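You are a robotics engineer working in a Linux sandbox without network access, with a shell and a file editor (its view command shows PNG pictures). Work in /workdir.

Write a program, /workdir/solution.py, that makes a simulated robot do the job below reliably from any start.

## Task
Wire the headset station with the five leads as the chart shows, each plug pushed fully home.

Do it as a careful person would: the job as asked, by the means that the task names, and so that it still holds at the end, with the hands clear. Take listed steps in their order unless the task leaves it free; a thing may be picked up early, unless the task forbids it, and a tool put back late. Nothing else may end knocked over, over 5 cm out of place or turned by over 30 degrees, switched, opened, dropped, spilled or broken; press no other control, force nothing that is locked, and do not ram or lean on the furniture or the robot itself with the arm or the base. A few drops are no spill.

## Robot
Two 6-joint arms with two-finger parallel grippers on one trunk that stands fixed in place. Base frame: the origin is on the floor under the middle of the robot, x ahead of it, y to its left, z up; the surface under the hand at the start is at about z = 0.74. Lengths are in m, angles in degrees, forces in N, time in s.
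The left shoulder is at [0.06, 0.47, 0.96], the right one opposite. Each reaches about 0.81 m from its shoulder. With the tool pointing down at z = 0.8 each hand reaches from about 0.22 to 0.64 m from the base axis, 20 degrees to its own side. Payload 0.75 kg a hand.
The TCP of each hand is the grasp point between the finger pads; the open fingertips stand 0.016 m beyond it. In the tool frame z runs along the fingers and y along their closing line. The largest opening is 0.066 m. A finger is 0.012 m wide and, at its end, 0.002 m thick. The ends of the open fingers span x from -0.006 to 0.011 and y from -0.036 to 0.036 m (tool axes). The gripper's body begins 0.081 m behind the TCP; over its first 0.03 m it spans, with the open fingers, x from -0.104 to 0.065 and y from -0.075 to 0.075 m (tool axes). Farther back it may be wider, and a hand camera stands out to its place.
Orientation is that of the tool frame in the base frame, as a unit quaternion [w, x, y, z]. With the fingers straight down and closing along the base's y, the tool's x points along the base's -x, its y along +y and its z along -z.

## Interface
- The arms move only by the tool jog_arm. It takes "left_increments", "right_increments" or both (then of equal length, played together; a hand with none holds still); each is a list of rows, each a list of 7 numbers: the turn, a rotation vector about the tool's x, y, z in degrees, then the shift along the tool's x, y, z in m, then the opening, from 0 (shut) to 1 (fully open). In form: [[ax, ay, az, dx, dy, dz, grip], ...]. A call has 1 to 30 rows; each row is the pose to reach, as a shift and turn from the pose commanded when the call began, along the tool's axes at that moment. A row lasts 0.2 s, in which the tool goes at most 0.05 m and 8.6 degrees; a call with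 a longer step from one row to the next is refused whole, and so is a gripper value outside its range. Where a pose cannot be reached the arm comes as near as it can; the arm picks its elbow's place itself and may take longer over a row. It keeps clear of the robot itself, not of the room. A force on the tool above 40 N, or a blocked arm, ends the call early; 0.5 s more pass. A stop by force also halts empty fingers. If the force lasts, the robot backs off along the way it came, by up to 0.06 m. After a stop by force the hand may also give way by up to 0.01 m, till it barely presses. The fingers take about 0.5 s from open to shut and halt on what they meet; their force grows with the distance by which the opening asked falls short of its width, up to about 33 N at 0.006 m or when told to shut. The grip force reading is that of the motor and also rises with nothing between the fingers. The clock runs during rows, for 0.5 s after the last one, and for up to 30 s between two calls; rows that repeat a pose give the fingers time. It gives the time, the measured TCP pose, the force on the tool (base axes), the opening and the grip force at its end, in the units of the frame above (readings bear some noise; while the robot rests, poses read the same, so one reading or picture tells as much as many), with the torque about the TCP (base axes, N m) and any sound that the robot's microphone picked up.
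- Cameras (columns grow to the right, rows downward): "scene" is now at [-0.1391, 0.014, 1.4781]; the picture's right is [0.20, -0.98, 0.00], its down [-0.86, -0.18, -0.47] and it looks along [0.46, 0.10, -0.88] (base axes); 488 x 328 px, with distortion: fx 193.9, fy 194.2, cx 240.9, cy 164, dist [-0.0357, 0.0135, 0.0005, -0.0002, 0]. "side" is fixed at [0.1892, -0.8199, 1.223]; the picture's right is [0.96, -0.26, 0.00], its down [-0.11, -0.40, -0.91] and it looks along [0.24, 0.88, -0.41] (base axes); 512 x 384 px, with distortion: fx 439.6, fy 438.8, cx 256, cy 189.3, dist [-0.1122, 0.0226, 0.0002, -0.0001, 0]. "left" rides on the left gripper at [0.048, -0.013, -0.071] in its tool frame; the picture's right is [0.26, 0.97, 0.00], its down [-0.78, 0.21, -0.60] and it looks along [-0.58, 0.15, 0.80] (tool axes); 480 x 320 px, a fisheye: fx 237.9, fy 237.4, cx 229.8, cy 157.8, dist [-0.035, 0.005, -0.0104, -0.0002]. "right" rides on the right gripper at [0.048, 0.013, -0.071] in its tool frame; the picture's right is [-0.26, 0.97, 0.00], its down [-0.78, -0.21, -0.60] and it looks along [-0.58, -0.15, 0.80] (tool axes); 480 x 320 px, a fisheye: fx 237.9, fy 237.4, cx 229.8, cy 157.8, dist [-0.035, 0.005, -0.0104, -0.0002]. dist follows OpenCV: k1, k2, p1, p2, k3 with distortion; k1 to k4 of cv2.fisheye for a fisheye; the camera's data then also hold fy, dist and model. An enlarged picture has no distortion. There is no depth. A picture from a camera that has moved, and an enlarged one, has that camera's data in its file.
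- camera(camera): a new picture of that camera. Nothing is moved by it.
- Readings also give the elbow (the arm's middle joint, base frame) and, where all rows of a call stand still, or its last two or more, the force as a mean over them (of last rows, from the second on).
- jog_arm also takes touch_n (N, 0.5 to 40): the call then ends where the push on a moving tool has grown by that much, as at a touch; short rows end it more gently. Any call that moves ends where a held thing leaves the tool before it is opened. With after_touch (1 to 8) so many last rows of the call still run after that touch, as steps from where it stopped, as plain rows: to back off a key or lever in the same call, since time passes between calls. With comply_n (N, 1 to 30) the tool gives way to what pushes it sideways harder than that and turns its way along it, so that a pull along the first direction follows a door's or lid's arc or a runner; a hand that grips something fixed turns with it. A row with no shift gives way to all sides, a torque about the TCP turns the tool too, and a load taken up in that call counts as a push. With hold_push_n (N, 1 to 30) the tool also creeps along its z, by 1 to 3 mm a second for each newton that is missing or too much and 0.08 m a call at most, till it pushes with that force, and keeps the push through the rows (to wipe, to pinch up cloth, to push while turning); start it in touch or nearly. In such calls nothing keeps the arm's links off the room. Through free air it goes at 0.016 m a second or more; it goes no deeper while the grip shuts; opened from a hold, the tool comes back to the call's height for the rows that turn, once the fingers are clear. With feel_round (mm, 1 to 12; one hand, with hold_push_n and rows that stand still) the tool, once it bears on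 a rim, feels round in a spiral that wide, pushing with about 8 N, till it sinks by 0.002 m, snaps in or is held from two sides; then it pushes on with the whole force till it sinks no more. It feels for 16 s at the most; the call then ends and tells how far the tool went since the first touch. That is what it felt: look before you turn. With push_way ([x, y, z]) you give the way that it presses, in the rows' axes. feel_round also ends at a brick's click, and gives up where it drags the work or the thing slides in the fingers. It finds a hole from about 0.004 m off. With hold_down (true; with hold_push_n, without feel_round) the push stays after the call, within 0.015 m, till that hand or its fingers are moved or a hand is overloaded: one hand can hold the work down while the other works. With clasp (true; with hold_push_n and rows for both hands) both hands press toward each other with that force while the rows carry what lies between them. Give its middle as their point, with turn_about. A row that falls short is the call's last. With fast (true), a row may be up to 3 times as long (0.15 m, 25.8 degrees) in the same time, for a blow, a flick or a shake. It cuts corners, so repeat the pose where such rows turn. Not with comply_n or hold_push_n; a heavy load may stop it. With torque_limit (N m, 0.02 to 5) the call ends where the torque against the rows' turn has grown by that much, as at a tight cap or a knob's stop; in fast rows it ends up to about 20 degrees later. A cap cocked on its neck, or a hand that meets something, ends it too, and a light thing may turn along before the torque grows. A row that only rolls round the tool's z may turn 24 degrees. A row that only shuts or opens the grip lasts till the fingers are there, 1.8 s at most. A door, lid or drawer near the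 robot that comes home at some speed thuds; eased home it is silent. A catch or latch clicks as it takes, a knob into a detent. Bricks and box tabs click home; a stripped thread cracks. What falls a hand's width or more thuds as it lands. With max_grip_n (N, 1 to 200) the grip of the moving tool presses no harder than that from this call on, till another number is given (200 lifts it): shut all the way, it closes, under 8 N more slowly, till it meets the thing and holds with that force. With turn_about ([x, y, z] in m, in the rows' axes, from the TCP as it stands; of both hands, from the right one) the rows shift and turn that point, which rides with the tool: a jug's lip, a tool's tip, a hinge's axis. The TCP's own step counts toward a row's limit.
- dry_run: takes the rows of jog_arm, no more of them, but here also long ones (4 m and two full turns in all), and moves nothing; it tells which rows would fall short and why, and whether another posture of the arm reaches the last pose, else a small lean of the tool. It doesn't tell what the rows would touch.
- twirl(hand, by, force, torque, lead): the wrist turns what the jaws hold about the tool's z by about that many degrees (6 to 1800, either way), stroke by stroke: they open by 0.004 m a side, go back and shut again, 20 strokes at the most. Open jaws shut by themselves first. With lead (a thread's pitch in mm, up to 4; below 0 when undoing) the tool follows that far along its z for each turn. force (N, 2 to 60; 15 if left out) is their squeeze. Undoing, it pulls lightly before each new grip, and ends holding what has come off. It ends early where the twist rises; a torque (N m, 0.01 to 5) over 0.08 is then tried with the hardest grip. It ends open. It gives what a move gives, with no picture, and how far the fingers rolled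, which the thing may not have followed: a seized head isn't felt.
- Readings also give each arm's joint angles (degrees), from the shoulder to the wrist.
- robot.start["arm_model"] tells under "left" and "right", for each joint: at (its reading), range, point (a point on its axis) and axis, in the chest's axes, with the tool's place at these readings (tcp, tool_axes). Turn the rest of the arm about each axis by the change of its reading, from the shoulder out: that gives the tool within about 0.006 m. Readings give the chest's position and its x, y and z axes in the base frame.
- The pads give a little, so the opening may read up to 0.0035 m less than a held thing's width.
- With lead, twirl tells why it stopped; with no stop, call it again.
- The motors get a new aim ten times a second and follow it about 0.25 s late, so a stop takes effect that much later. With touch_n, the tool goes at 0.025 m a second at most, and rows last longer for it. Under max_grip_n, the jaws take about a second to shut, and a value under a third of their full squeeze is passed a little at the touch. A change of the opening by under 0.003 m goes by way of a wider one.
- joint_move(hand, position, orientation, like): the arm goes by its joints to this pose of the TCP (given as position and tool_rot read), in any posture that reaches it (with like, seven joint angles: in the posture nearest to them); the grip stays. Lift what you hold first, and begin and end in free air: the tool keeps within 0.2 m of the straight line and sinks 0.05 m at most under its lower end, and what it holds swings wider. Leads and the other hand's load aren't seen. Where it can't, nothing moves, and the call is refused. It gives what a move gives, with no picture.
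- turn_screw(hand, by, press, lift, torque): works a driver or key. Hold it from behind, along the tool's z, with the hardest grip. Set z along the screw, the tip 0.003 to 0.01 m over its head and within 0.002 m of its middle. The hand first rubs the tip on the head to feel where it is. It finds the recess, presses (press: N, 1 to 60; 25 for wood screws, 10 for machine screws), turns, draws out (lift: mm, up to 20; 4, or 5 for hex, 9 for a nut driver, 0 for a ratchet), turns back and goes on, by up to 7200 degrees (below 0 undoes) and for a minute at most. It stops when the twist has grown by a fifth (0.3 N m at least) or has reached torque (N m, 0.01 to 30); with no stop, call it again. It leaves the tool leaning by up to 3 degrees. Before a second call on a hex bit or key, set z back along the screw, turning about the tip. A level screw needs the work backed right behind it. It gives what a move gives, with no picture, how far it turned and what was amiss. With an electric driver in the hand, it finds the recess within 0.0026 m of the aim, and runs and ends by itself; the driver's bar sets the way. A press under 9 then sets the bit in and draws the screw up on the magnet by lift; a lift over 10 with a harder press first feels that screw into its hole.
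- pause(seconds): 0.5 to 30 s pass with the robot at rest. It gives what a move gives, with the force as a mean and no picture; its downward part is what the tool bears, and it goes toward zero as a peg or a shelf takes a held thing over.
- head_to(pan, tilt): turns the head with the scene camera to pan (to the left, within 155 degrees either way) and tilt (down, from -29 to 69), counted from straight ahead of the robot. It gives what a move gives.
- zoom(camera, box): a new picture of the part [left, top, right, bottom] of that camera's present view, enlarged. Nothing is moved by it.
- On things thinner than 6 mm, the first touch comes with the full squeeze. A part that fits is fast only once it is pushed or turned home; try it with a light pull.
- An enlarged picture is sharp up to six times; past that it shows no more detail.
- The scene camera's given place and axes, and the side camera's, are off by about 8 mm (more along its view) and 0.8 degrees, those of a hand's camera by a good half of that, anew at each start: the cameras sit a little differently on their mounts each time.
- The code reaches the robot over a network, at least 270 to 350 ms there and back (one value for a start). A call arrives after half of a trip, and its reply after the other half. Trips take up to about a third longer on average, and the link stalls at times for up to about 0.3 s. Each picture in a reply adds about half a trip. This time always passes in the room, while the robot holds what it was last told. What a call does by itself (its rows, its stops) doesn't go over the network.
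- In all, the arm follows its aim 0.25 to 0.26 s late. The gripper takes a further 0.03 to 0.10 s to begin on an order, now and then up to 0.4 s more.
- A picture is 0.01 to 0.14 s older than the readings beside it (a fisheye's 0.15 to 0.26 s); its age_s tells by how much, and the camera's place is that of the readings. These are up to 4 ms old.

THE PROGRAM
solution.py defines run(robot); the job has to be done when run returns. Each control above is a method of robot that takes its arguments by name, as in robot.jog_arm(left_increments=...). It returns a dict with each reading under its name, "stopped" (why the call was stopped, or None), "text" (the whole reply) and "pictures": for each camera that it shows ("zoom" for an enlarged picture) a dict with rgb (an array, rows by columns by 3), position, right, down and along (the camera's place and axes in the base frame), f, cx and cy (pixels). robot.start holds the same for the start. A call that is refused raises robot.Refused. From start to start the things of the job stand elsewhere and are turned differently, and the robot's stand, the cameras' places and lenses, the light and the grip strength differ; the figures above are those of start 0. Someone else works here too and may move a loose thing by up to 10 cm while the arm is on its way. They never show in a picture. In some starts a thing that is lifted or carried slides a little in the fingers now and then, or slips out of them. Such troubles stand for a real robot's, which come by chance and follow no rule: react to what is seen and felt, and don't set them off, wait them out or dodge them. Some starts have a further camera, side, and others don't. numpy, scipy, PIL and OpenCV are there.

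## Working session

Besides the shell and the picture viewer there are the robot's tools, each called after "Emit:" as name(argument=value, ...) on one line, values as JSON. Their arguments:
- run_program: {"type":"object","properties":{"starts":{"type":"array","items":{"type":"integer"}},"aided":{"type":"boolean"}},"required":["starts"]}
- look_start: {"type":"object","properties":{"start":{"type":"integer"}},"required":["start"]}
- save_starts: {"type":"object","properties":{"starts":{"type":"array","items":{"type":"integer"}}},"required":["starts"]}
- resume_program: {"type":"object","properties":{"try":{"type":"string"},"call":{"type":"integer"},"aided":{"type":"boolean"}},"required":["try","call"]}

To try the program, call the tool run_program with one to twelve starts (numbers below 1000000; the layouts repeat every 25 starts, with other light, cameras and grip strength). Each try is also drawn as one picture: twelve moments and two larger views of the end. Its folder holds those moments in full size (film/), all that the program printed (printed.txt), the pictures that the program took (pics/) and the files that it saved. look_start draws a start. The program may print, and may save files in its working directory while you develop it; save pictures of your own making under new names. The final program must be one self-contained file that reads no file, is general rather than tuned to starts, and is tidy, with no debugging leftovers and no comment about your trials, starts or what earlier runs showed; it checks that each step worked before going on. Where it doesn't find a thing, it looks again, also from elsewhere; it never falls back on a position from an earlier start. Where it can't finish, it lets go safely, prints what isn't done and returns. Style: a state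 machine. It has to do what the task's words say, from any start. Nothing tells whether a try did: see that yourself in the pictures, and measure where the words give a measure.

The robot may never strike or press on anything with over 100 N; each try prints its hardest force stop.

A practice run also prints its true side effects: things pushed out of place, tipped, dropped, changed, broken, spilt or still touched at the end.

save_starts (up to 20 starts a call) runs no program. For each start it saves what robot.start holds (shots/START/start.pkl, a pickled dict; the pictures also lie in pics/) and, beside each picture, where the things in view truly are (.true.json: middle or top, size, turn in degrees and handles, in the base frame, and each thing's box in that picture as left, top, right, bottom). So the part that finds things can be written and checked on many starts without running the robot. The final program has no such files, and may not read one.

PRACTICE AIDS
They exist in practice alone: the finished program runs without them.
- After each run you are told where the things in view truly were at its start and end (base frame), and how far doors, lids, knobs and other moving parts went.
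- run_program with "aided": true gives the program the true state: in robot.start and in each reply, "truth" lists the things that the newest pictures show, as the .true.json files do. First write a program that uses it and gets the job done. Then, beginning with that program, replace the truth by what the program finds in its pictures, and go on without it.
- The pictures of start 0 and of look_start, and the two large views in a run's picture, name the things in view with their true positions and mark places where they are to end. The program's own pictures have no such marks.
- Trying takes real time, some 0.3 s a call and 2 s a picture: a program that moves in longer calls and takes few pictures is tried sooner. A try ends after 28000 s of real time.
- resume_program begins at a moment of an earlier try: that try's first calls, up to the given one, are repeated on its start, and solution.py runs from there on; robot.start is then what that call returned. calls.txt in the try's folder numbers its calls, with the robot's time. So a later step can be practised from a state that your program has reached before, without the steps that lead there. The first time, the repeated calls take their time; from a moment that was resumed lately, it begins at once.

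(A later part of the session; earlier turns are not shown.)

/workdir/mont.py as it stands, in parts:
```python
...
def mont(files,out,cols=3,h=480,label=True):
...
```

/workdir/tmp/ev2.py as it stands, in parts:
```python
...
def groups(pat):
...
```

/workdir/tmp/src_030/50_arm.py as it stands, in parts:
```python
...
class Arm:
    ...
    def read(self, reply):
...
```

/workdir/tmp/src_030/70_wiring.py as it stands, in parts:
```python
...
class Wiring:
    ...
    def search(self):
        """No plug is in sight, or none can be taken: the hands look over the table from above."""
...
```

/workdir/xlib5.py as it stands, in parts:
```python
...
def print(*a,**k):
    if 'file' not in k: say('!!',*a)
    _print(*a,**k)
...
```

View /workdir/tmp/m.png

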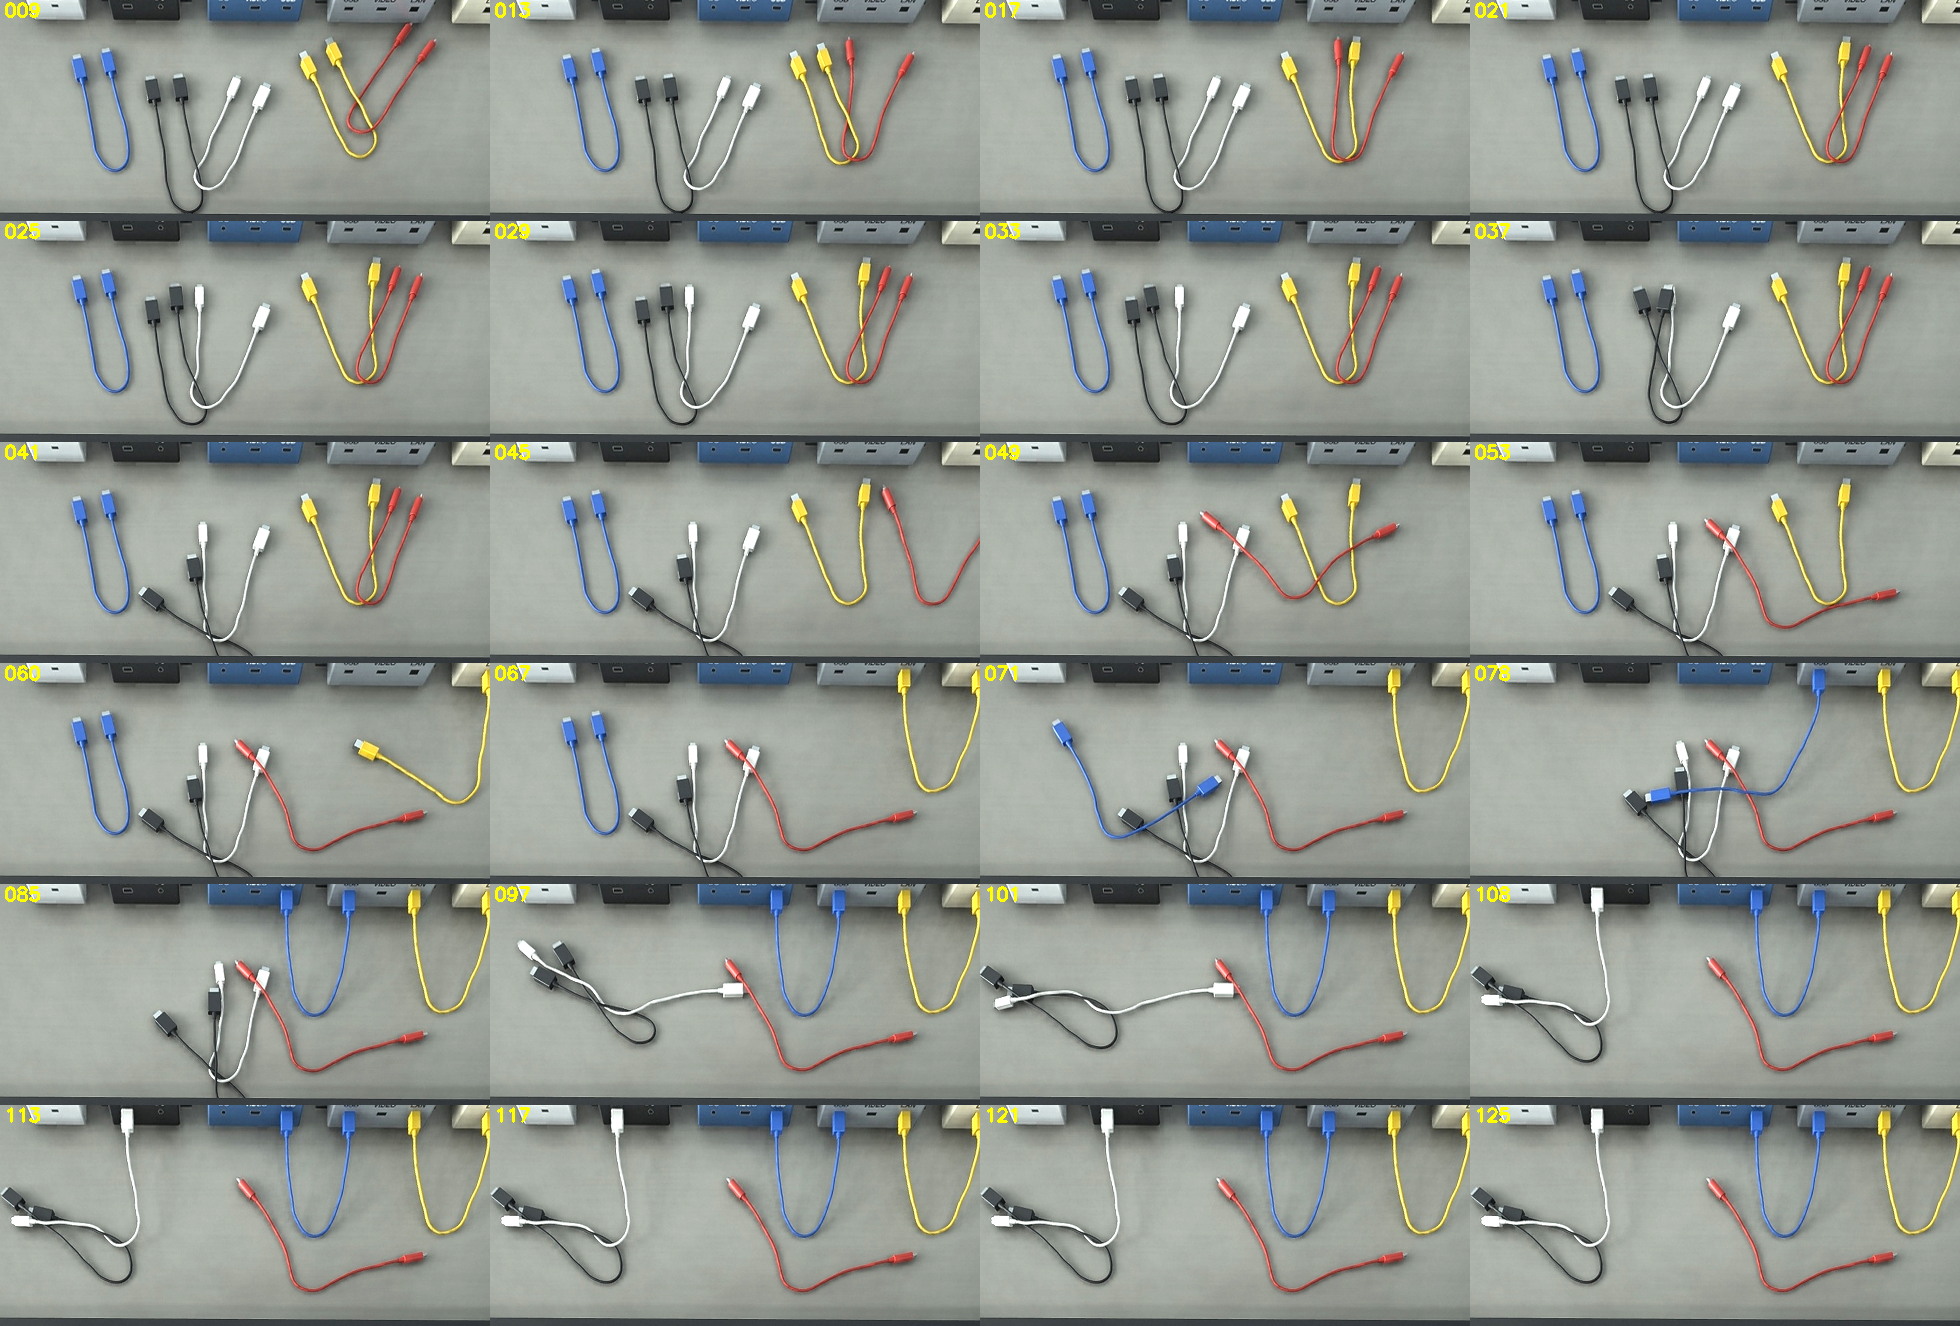

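```bash
cd /workdir; awk '/^\[84 /,/^\[123 /' runs/030_start27/out.txt | grep -v -E "loose|cross" | cut -c1-220; echo; awk '/^\[426 /,/^\[468 /' runs/030_start27/out.txt | grep -E "lying|grasp" | cut -c1-260; cat mont.py
```

```text
[84 t234 r230] part 
[84 t234 r248] sight_socket black lead, mini computer VIDEO Hold(side='left', tilt=21, back=1.65) cost 1.21 spot [446.7 -14.1] lying [445.   63.3 745.6] 6
[84 t234 r248] sight_plug 
     lying 27 OK HDMI 0.81 [468.3  62.8 744.8   0.    0.    4.9] true black plug d[12.  -4.6 -0.2] yaw -1 tilt 90 | HDMI:0.93>0.81
[86 t250 r261] grasp black lead, mini computer VIDEO Hold(side='left', tilt=21, back=1.65) cost 1.35 spot [470.  -14.3] lying [468.3  62.8 744.8] 5
       move 87 l err [-0.8 -3.1  1.4] [ 0.4 -0.  -0. ] F [ 4.1 -6.7 -0.7] w 47.4
     lying 28 OK HDMI 0.87 [464.5  57.5 749.6   0.    0.    4.3] true black plug d[ 8.1 -9.7  4.6] yaw -2 tilt 90 | HDMI:0.91>0.87
     gaps [[9.0, 0.0], [9.0, 0.05]]
       move 89 l err [ 0.4 -0.1  0.4] [ 0.1  0.1 -0.3] F [ 3.1 -5.2 -1. ] w 18.4
       move 90 l err [ 0.9 -0.5  0.3] [-0. -0. -0.] F [ 1.9 -4.1 -0.1] w 18.4
!! black lead, mini computer VIDEO: the fingers have not shut on the plug alone
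       move 93 l err [-0.7  0.4 -3.8] [ 0.1  0.3 -0.1] F [  5.6 -10.6  -2.3] w 10.9
[93 t269 r274] survey 
[96 t274 r277] part 
[96 t274 r293] sight_socket black lead, mini computer VIDEO Hold(side='left', tilt=21, back=1.65) cost 1.20 spot [447.7 -14.3] lying [443.8  63.2 745.6] 6
[96 t274 r293] sight_plug 
     lying 31 OK HDMI 0.79 [468.5  65.3 738.4   0.    0.    5.2] true black plug d[13.2 -1.2 -6.6] yaw -1 tilt 90 | HDMI:0.92>0.79
[98 t289 r305] grasp black lead, mini computer VIDEO Hold(side='left', tilt=33, back=0.36) cost 2.36 spot [472.4 -12. ] lying [468.5  65.3 738.4] 5
       move 99 l err [-0.7  0.3 -4.2] [-0.1  0.1  0.1] F [-0.8  3.7 -2.3] w 47.3
     lying 32 OK HDMI 0.83 [460.8  53.2 751.8   0.    0.    4.4] true black plug d[  5.5 -13.    6.8] yaw -2 tilt 90 | HDMI:0.79>0.83
     gaps [[15.5, 0.04], [12.3, 0.42]]
       move 101 l err [ 0.9 -0.8  1.3] [ 0.1 -0.1 -0.2] F [ 3.1 -4.3 -1.4] w 28.2
       move 102 l err [ 2.  -2.6 11.6] [ 0.6 -0.8  0.2] F [-1.4  3.9  7.1] w 28.7
       move 103 l err [ 2.4 -3.7 11.8] [ 0.9 -0.9 -0.2] F [ 4.9 -8.4  6.8] w 28.6
!! black lead, mini computer VIDEO: the fingers don't get down beside the plug
       move 105 l err [-1.9  0.6  0. ] [0.2 0.3 0.2] F [-2.7  5.2 -1.2] w 37.6
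[105 t311 r315] survey 
[108 t315 r318] part 
[108 t315 r328] sight_socket black lead, mini computer VIDEO Hold(side='left', tilt=21, back=1.65) cost 1.27 spot [447.8 -14.3] lying [443.1  72.  745.6] 12
[108 t315 r328] sight_plug 
     lying 35 OK HDMI 0.87 [444.9 100.  748.5   0.    0.    8.2] true black plug d[11.7 -6.3  3.5] yaw 0 tilt 90 | HDMI:0.94>0.87
[110 t330 r338] grasp black lead, mini computer VIDEO Hold(side='left', tilt=21, back=1.65) cost 1.25 spot [449.4  14.8] lying [444.9 100.  748.5] 8
       move 111 l err [ 1.2  0.4 -2.2] [-0.2  0.2 -0. ] F [ 4.5 -7.9 -1.3] w 47.4
     lying 36 OK HDMI 0.86 [443.   96.9 748.9   0.    0.    6.6] true black plug d[ 9.7 -9.   3.9] yaw -1 tilt 90 | HDMI:0.92>0.86
     gaps [[9.0, 0.0], [9.0, 0.0]]
       move 113 l err [ 0.1 -0.2  0.7] [ 0.   0.1 -0. ] F [ 1.5 -2.7 -1.4] w 18.5
       move 114 l err [-0.3  0.9  1.1] [-0.1  0.  -0. ] F [-0.8  1.7  0.2] w 18.5
[115 t344 r346] lift 
[116 t347 r349] put_down 
       move 117 l err [-1.5  1.4  0.4] [-0.1 -0.1 -0.1] F [-3.4  6.7 -0.5] w 2.4
       move 118 l err [-0.8  0.8  1.3] [-0.3  0.2 -0.1] F [ 1.8 -5.3  3.4] w 2.4
       move 120 l err [-0.6  0.7  0. ] [ 0.2  0.2 -0.3] F [-2.1  5.2 -0.9] w 11.2
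[120 t357 r360] survey 
[123 t362 r363] part 

[426 t1197 r1240] sight_socket white lead, charger INPUT Hold(side='left', tilt=18, back=0.55) cost 0.92 spot None lying [369.4 328.2 744.4] 90
     lying 111 OK USB-C 0.58 [377.6 326.4 749.5   0.    0.   77.1] true white plug d[ 3.3  1.8 -0.5] yaw -9 tilt 77 | USB-C:0.82>0.58
[431 t1214 r1250] grasp white lead, charger INPUT Hold(side='left', tilt=21, back=0.55) cost 1.40 spot None lying [377.6 326.4 749.5] 77
     lying 112 NO USB-C 0.58 [377.6 326.4 749.5   0.    0.   77.1] true white plug d[ 3.3  1.8 -0.5] yaw -9 tilt 77 | USB-C:0.63>0.35
[438 t1231 r1265] sight_socket white lead, charger INPUT Hold(side='left', tilt=9, back=0.75) cost 1.36 spot None lying [369.4 328.2 744.4] 90
     lying 115 OK USB-C* 0.53 [382.  328.4 748.6   0.    0.   75.5] true white plug d[ 7.3  3.9 -1.4] yaw -10 tilt 77 | USB-C*:0.87>0.53
[440 t1241 r1274] grasp white lead, charger INPUT Hold(side='left', tilt=9, back=0.36) cost 2.59 spot [330. 290.] lying [382.  328.4 748.6] 76 TIPPED
     lying 116 NO USB-C* 0.53 [382.  328.4 748.6   0.    0.   75.5] true white plug d[ 7.3  3.9 -1.4] yaw -10 tilt 77 | USB-C*:0.61>0.44
[447 t1260 r1291] sight_socket white lead, charger INPUT Hold(side='left', tilt=33, back=0.75) cost 1.77 spot None lying [369.4 328.2 744.4] 90
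     lying 119 OK USB-C 0.57 [381.9 327.  752.    0.    0.   77.2] true white plug d[7.6 2.4 2. ] yaw -9 tilt 77 | USB-C:0.81>0.57
[449 t1270 r1299] grasp white lead, charger INPUT Hold(side='left', tilt=33, back=0.75) cost 1.87 spot None lying [381.9 327.  752. ] 77
     lying 120 NO USB-C 0.57 [381.9 327.  752.    0.    0.   77.2] true white plug d[7.6 2.4 2. ] yaw -9 tilt 77 | USB-C:0.57>0.41
import sys, cv2, numpy as np, os
def mont(files,out,cols=3,h=480,label=True):
    ims=[]
    for f in files:
        im=cv2.imread(f) if isinstance(f,str) else f
        im=cv2.resize(im,(int(im.shape[1]*h/im.shape[0]),h),interpolation=cv2.INTER_AREA if im.shape[0]>h else cv2.INTER_CUBIC)
        if label and isinstance(f,str): cv2.putText(im,os.path.basename(f)[:-4],(4,14),0,0.45,(0,255,255),1)
        ims.append(im)
    rows=[np.hstack(ims[i:i+cols]) for i in range(0,len(ims),cols)]
    W=max(r.shape[1] for r in rows)
    cv2.imwrite(out,np.vstack([np.pad(r,((0,0),(0,W-r.shape[1]),(0,0))) for r in rows]))
if __name__=='__main__':
    mont(sys.argv[4:],sys.argv[1],int(sys.argv[2]),int(sys.argv[3]))
```

```bash
cd /workdir/runs/030_start27/v; python3 ../../../mont.py /workdir/tmp/m.png 4 470 $(for n in 027 028 031 032 035 036 111 112 115 116 119 120; do ls ${n}_*_o.jpg; done)
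```

```text
(no output)
```

View /workdir/tmp/m.png

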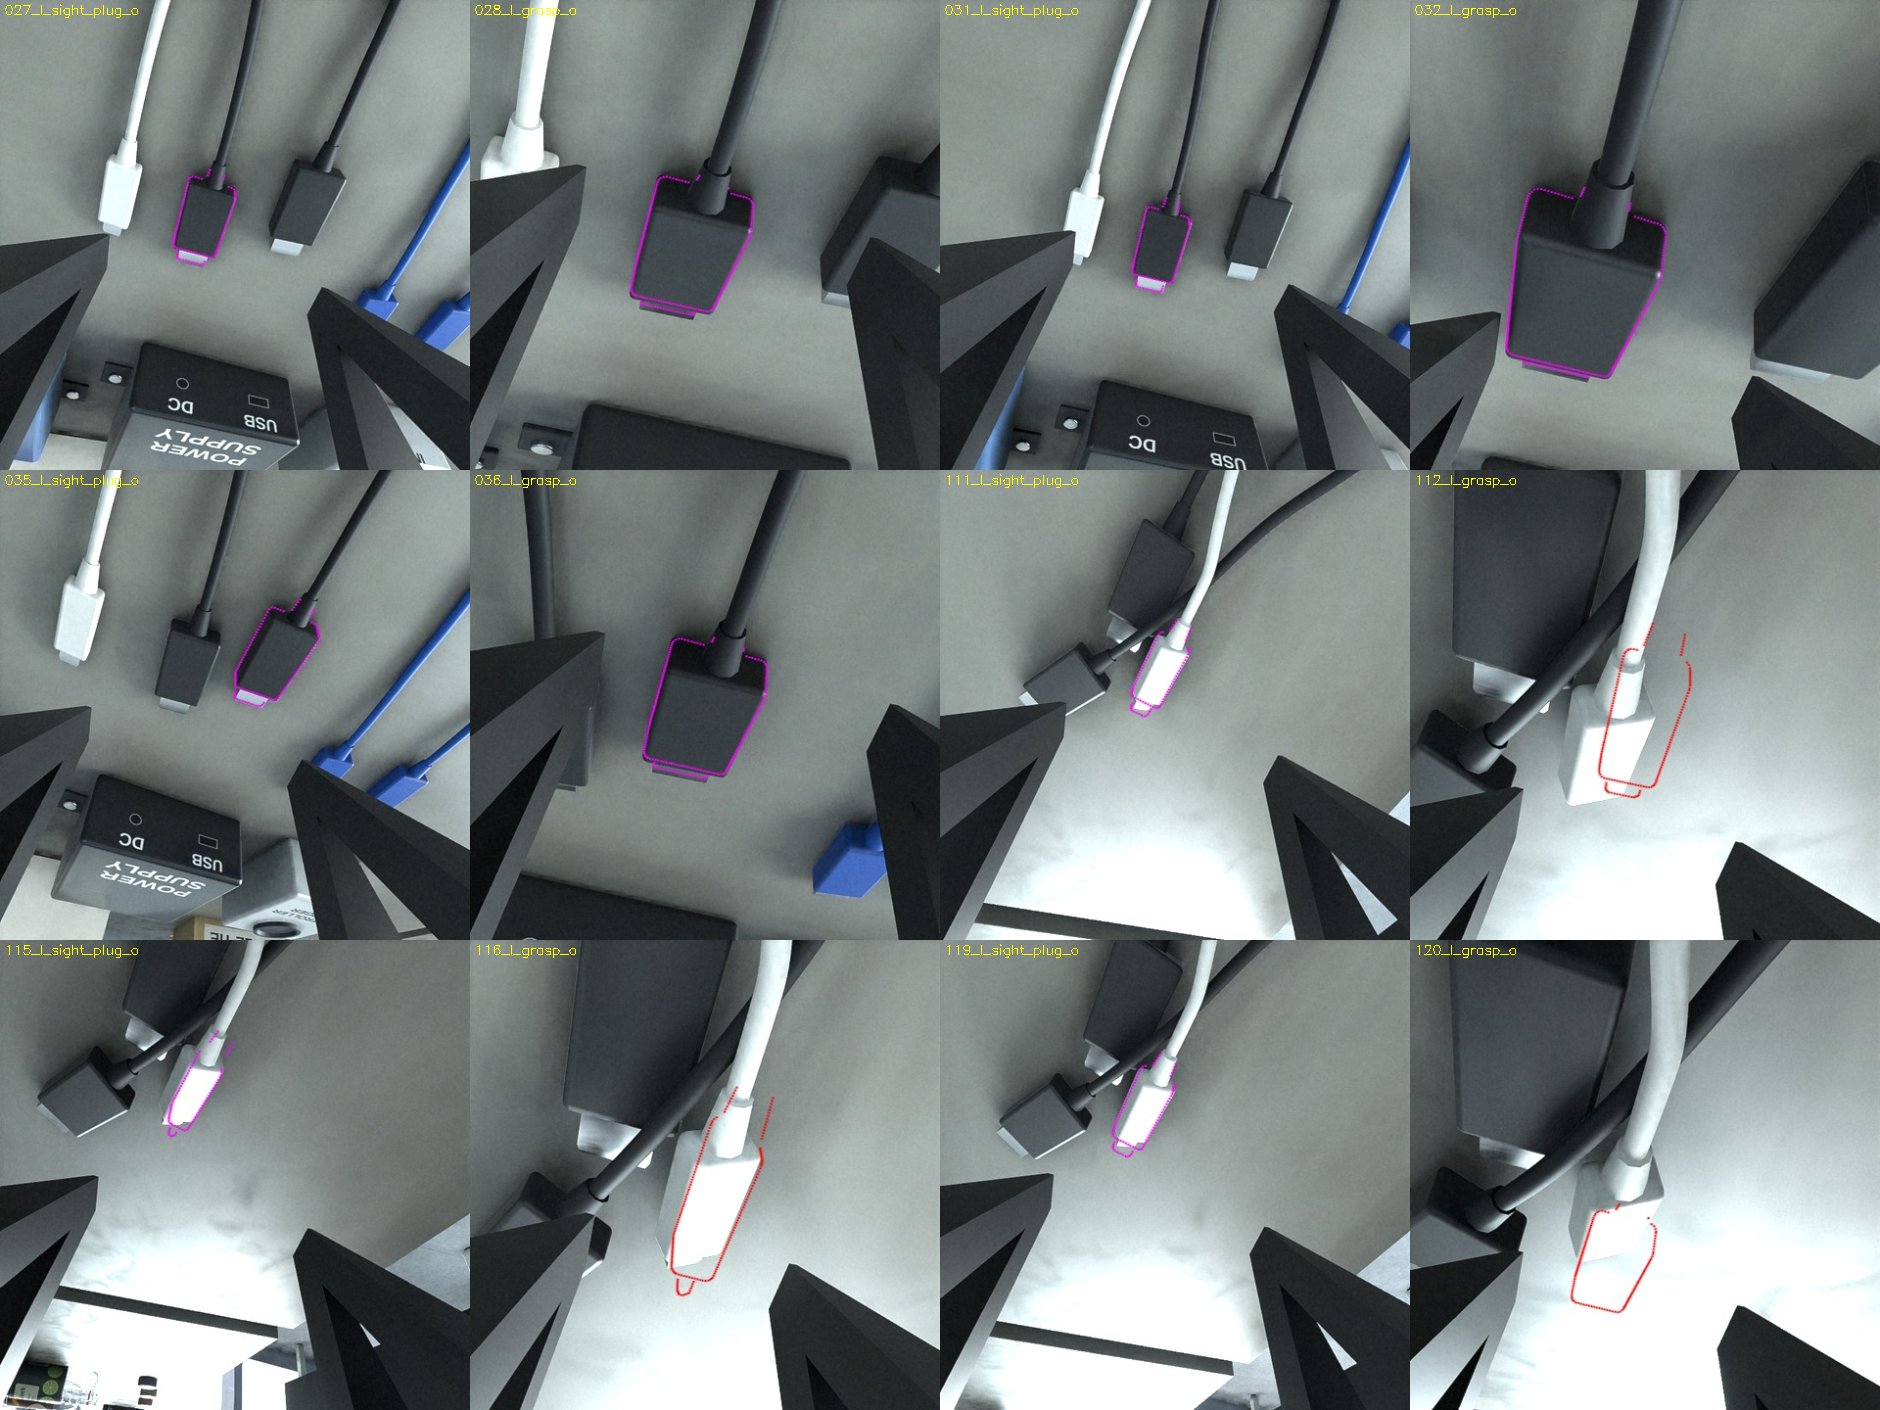

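```bash
cd /workdir; cat > tmp/gstat.py <<'E'
import re,glob,sys,collections
rows=[]
for pat in sys.argv[1].split(','):
  for f in sorted(glob.glob(f'/workdir/runs/{pat}_start*/out.txt')):
    t=open(f).read()
    for m in re.finditer(r'\] grasp (\w+) lead.*?Hold\(side=.(\w+)., tilt=(-?\d+), back=([\d.]+)\).*?\n(.*?)\n\[\d+ t\d+ r\d+\] (\w+)',t,re.S):
        col,side,tilt,back,body,nxt=m.groups()
        g=re.search(r'gaps \[\[([\d.]+), ([\d.]+)\], \[([\d.]+), ([\d.]+)\]\]',body); l=re.search(r'lying (\d+) (\w+) (\S+) ([\d.]+)',body)
        res=re.search(r'!! .*?: (.*)',body); res=res.group(1)[4:30] if res else 'ok'
        half={'HDMI':10.5,'USB-A':9,'USB-C':6.8,'RJ45':7.2,'barrel':5.9,'HDMI*':5.6,'USB-A*':4.9,'USB-C*':4.4,'RJ45*':6.4}[l.group(3)] if float(back)<1 else 4
        gap=round(min(float(g.group(1)),float(g.group(3)))-half,1) if g else None
        rows.append((f.split('/')[-2],col,l.group(3),float(back),gap,res,l.group(1),float(l.group(4)),int(tilt),side))
print(len(rows))
for key,name in ((lambda r:r[1],'colour'),(lambda r:r[3],'back'),(lambda r:(r[1]=='black',r[4]),'black,gap'),(lambda r:r[2],'shape')):
    print('--',name); d=collections.defaultdict(collections.Counter)
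    for r in rows: d[key(r)][r[5]]+=1
    for k in sorted(d,key=str): print(k,dict(d[k]))
if len(sys.argv)>2:
    for r in rows:
        if r[5]!='ok': print(r)
E
python3 tmp/gstat.py '025,026,027,029,030' 1
```

```text
645
-- colour
black {'ok': 122, 'plug is no longer to be se': 6, 'fingers have not shut on t': 7, "fingers don't get down bes": 11}
blue {'ok': 138, 'plug is no longer to be se': 3, "fingers don't get down bes": 2, 'fingers have not shut on t': 8}
red {'ok': 161, 'plug is no longer to be se': 2}
white {'ok': 104, 'plug is no longer to be se': 6, "fingers don't get down bes": 5, 'fingers have not shut on t': 2}
yellow {'ok': 68}
-- back
0.36 {'plug is no longer to be se': 5, 'ok': 29, 'fingers have not shut on t': 5, "fingers don't get down bes": 2}
0.55 {'ok': 420, 'plug is no longer to be se': 7, "fingers don't get down bes": 10, 'fingers have not shut on t': 5}
0.75 {'ok': 94, 'plug is no longer to be se': 3, "fingers don't get down bes": 5, 'fingers have not shut on t': 2}
1.27 {'ok': 6}
1.65 {'ok': 44, 'fingers have not shut on t': 5, 'plug is no longer to be se': 2, "fingers don't get down bes": 1}
-- black,gap
(False, 1.8) {'ok': 53, "fingers don't get down bes": 5, 'fingers have not shut on t': 5}
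(False, 3.0) {'ok': 9, 'fingers have not shut on t': 1}
(False, 5.0) {'ok': 409, "fingers don't get down bes": 2, 'fingers have not shut on t': 4}
(False, None) {'plug is no longer to be se': 11}
(True, 1.8) {'ok': 23, "fingers don't get down bes": 8, 'fingers have not shut on t': 3}
(True, 3.0) {'ok': 5}
(True, 5.0) {'ok': 94, 'fingers have not shut on t': 4, "fingers don't get down bes": 3}
(True, None) {'plug is no longer to be se': 6}
-- shape
HDMI {'ok': 117, 'plug is no longer to be se': 5, 'fingers have not shut on t': 7, "fingers don't get down bes": 8}
HDMI* {"fingers don't get down bes": 3, 'ok': 5, 'plug is no longer to be se': 1}
RJ45 {'ok': 68}
USB-A {'ok': 184, 'plug is no longer to be se': 3, "fingers don't get down bes": 4, 'fingers have not shut on t': 9}
USB-C {'ok': 58, 'plug is no longer to be se': 3, "fingers don't get down bes": 3, 'fingers have not shut on t': 1}
USB-C* {'plug is no longer to be se': 3}
barrel {'ok': 161, 'plug is no longer to be se': 2}
('025_start10', 'black', 'HDMI', 0.55, None, 'plug is no longer to be se', '64', 0.9, 39, 'right')
('025_start10', 'black', 'HDMI', 0.36, None, 'plug is no longer to be se', '68', 0.89, 42, 'right')
('025_start13', 'blue', 'USB-A', 0.55, None, 'plug is no longer to be se', '116', 0.97, 39, 'right')
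('025_start15', 'white', 'USB-C', 0.75, None, 'plug is no longer to be se', '25', 0.72, 3, 'left')
('026_start16', 'blue', 'USB-A', 0.75, 5.0, "fingers don't get down bes", '92', 0.93, 27, 'left')
('026_start19', 'black', 'HDMI', 1.65, 5.0, 'fingers have not shut on t', '66', 0.85, 9, 'left')
('026_start23', 'black', 'HDMI', 0.55, 1.8, "fingers don't get down bes", '66', 0.78, 9, 'left')
('026_start23', 'black', 'HDMI', 0.75, 1.8, "fingers don't get down bes", '70', 0.7, 27, 'left')
('026_start23', 'black', 'HDMI', 0.55, 1.8, 'fingers have not shut on t', '79', 0.73, 15, 'left')
('027_start2', 'blue', 'USB-A', 0.55, 5.0, "fingers don't get down bes", '50', 0.68, 27, 'right')
('027_start2', 'white', 'USB-C', 0.55, 1.8, "fingers don't get down bes", '106', 0.93, 21, 'left')
('027_start2', 'black', 'HDMI', 1.65, None, 'plug is no longer to be se', '116', 0.7, 30, 'left')
('027_start2', 'white', 'USB-C', 0.55, 1.8, "fingers don't get down bes", '144', 0.67, 21, 'left')
('027_start2', 'black', 'HDMI', 0.55, 5.0, 'fingers have not shut on t', '149', 0.85, 24, 'right')
('027_start2', 'black', 'HDMI', 0.36, 5.0, 'fingers have not shut on t', '153', 0.86, 36, 'right')
('027_start4', 'white', 'USB-A', 0.75, 1.8, "fingers don't get down bes", '32', 0.87, 12, 'left')
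('027_start4', 'blue', 'USB-A', 0.55, None, 'plug is no longer to be se', '152', 0.82, 33, 'right')
('027_start4', 'blue', 'USB-A', 0.36, None, 'plug is no longer to be se', '156', 0.78, 45, 'right')
('027_start48', 'black', 'HDMI', 0.36, 1.8, 'fingers have not shut on t', '37', 0.81, 0, 'left')
('027_start48', 'black', 'HDMI', 0.55, 1.8, "fingers don't get down bes", '91', 0.5, 27, 'left')
('027_start48', 'black', 'HDMI', 0.75, 1.8, "fingers don't get down bes", '95', 0.5, 15, 'left')
('027_start48', 'black', 'HDMI', 0.36, None, 'plug is no longer to be se', '100', 0.67, 27, 'left')
('027_start48', 'black', 'HDMI', 0.55, None, 'plug is no longer to be se', '108', 0.63, 21, 'left')
('027_start7', 'red', 'barrel', 0.55, None, 'plug is no longer to be se', '127', 0.98, 39, 'left')
('027_start7', 'red', 'barrel', 0.75, None, 'plug is no longer to be se', '131', 0.97, 39, 'left')
('027_start73', 'black', 'HDMI', 0.75, 1.8, "fingers don't get down bes", '27', 0.71, 15, 'left')
('027_start73', 'black', 'HDMI', 1.65, 1.8, 'fingers have not shut on t', '31', 0.68, 3, 'left')
('029_start23', 'black', 'HDMI', 0.55, 5.0, "fingers don't get down bes", '16', 0.72, 18, 'left')
('030_start11', 'white', 'USB-A', 1.65, 1.8, 'fingers have not shut on t', '20', 0.8, 21, 'right')
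('030_start11', 'white', 'USB-A', 0.55, 1.8, "fingers don't get down bes", '24', 0.89, 9, 'right')
('030_start2', 'white', 'USB-C', 1.65, 5.0, 'fingers have not shut on t', '32', 0.79, 27, 'left')
('030_start2', 'black', 'HDMI', 0.55, 1.8, "fingers don't get down bes", '99', 0.7, 15, 'right')
('030_start2', 'black', 'HDMI*', 0.36, 5.0, "fingers don't get down bes", '114', 0.59, 21, 'right')
('030_start2', 'black', 'HDMI*', 1.65, 5.0, "fingers don't get down bes", '118', 0.64, 9, 'right')
('030_start23', 'blue', 'USB-A', 0.36, 1.8, 'fingers have not shut on t', '121', 0.85, 21, 'right')
('030_start23', 'blue', 'USB-A', 0.55, 1.8, 'fingers have not shut on t', '125', 0.9, 33, 'right')
('030_start23', 'blue', 'USB-A', 0.75, 1.8, 'fingers have not shut on t', '129', 0.87, 9, 'right')
('030_start23', 'blue', 'USB-A', 0.36, 5.0, 'fingers have not shut on t', '137', 0.59, 45, 'right')
('030_start23', 'blue', 'USB-A', 0.55, 3.0, 'fingers have not shut on t', '141', 0.9, 21, 'right')
('030_start23', 'blue', 'USB-A', 0.75, 1.8, 'fingers have not shut on t', '145', 0.85, 33, 'right')
('030_start23', 'blue', 'USB-A', 0.55, 5.0, 'fingers have not shut on t', '171', 0.9, 9, 'right')
('030_start23', 'blue', 'USB-A', 0.36, 5.0, 'fingers have not shut on t', '175', 0.84, 45, 'right')
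('030_start27', 'black', 'HDMI', 1.65, 5.0, 'fingers have not shut on t', '28', 0.87, 21, 'left')
('030_start27', 'black', 'HDMI', 0.36, 1.8, "fingers don't get down bes", '32', 0.83, 33, 'left')
('030_start27', 'white', 'USB-C', 0.55, None, 'plug is no longer to be se', '112', 0.58, 21, 'left')
('030_start27', 'white', 'USB-C*', 0.36, None, 'plug is no longer to be se', '116', 0.53, 9, 'left')
('030_start27', 'white', 'USB-C', 0.75, None, 'plug is no longer to be se', '120', 0.57, 33, 'left')
('030_start27', 'black', 'HDMI*', 0.55, 1.8, "fingers don't get down bes", '177', 0.61, 18, 'right')
('030_start27', 'black', 'HDMI*', 1.65, None, 'plug is no longer to be se', '181', 0.6, 6, 'right')
('030_start27', 'white', 'USB-C*', 0.55, None, 'plug is no longer to be se', '185', 0.58, 0, 'right')
('030_start27', 'white', 'USB-C*', 0.36, None, 'plug is no longer to be se', '189', 0.53, -12, 'right')
('030_start48', 'white', 'USB-C', 0.55, 1.8, "fingers don't get down bes", '20', 0.94, 21, 'left')
```

```bash
cd /workdir; cat > tmp/gm.py <<'E'
import sys,glob,cv2
sys.path.insert(0,'/workdir')
from mont import mont
ims=[]
for a in sys.argv[2:]:
    run,n=a.split(':'); run=run.replace('_','_start')
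    f=(glob.glob(f'/workdir/runs/{run}/v/{int(n):03d}_*_o.jpg') or glob.glob(f'/workdir/runs/{run}/v/{int(n):03d}_*.jpg'))[0]
    im=cv2.imread(f); cv2.putText(im,a,(6,26),0,0.9,(0,255,255),2); ims.append(im)
cols=int(sys.argv[1]); mont(ims,'/workdir/tmp/m.png',cols,1900//cols)
E
python3 tmp/gm.py 6 025_10:64 025_10:68 025_13:116 025_15:25 027_4:152 027_4:156 027_7:127 027_7:131 026_16:92 027_2:50 027_4:32 029_23:16 030_11:20 030_11:24 030_2:99 030_2:114 030_2:118 030_48:20 030_23:121 030_23:125 030_23:129 030_23:137 030_23:141 030_23:171
```

```text
(no output)
```

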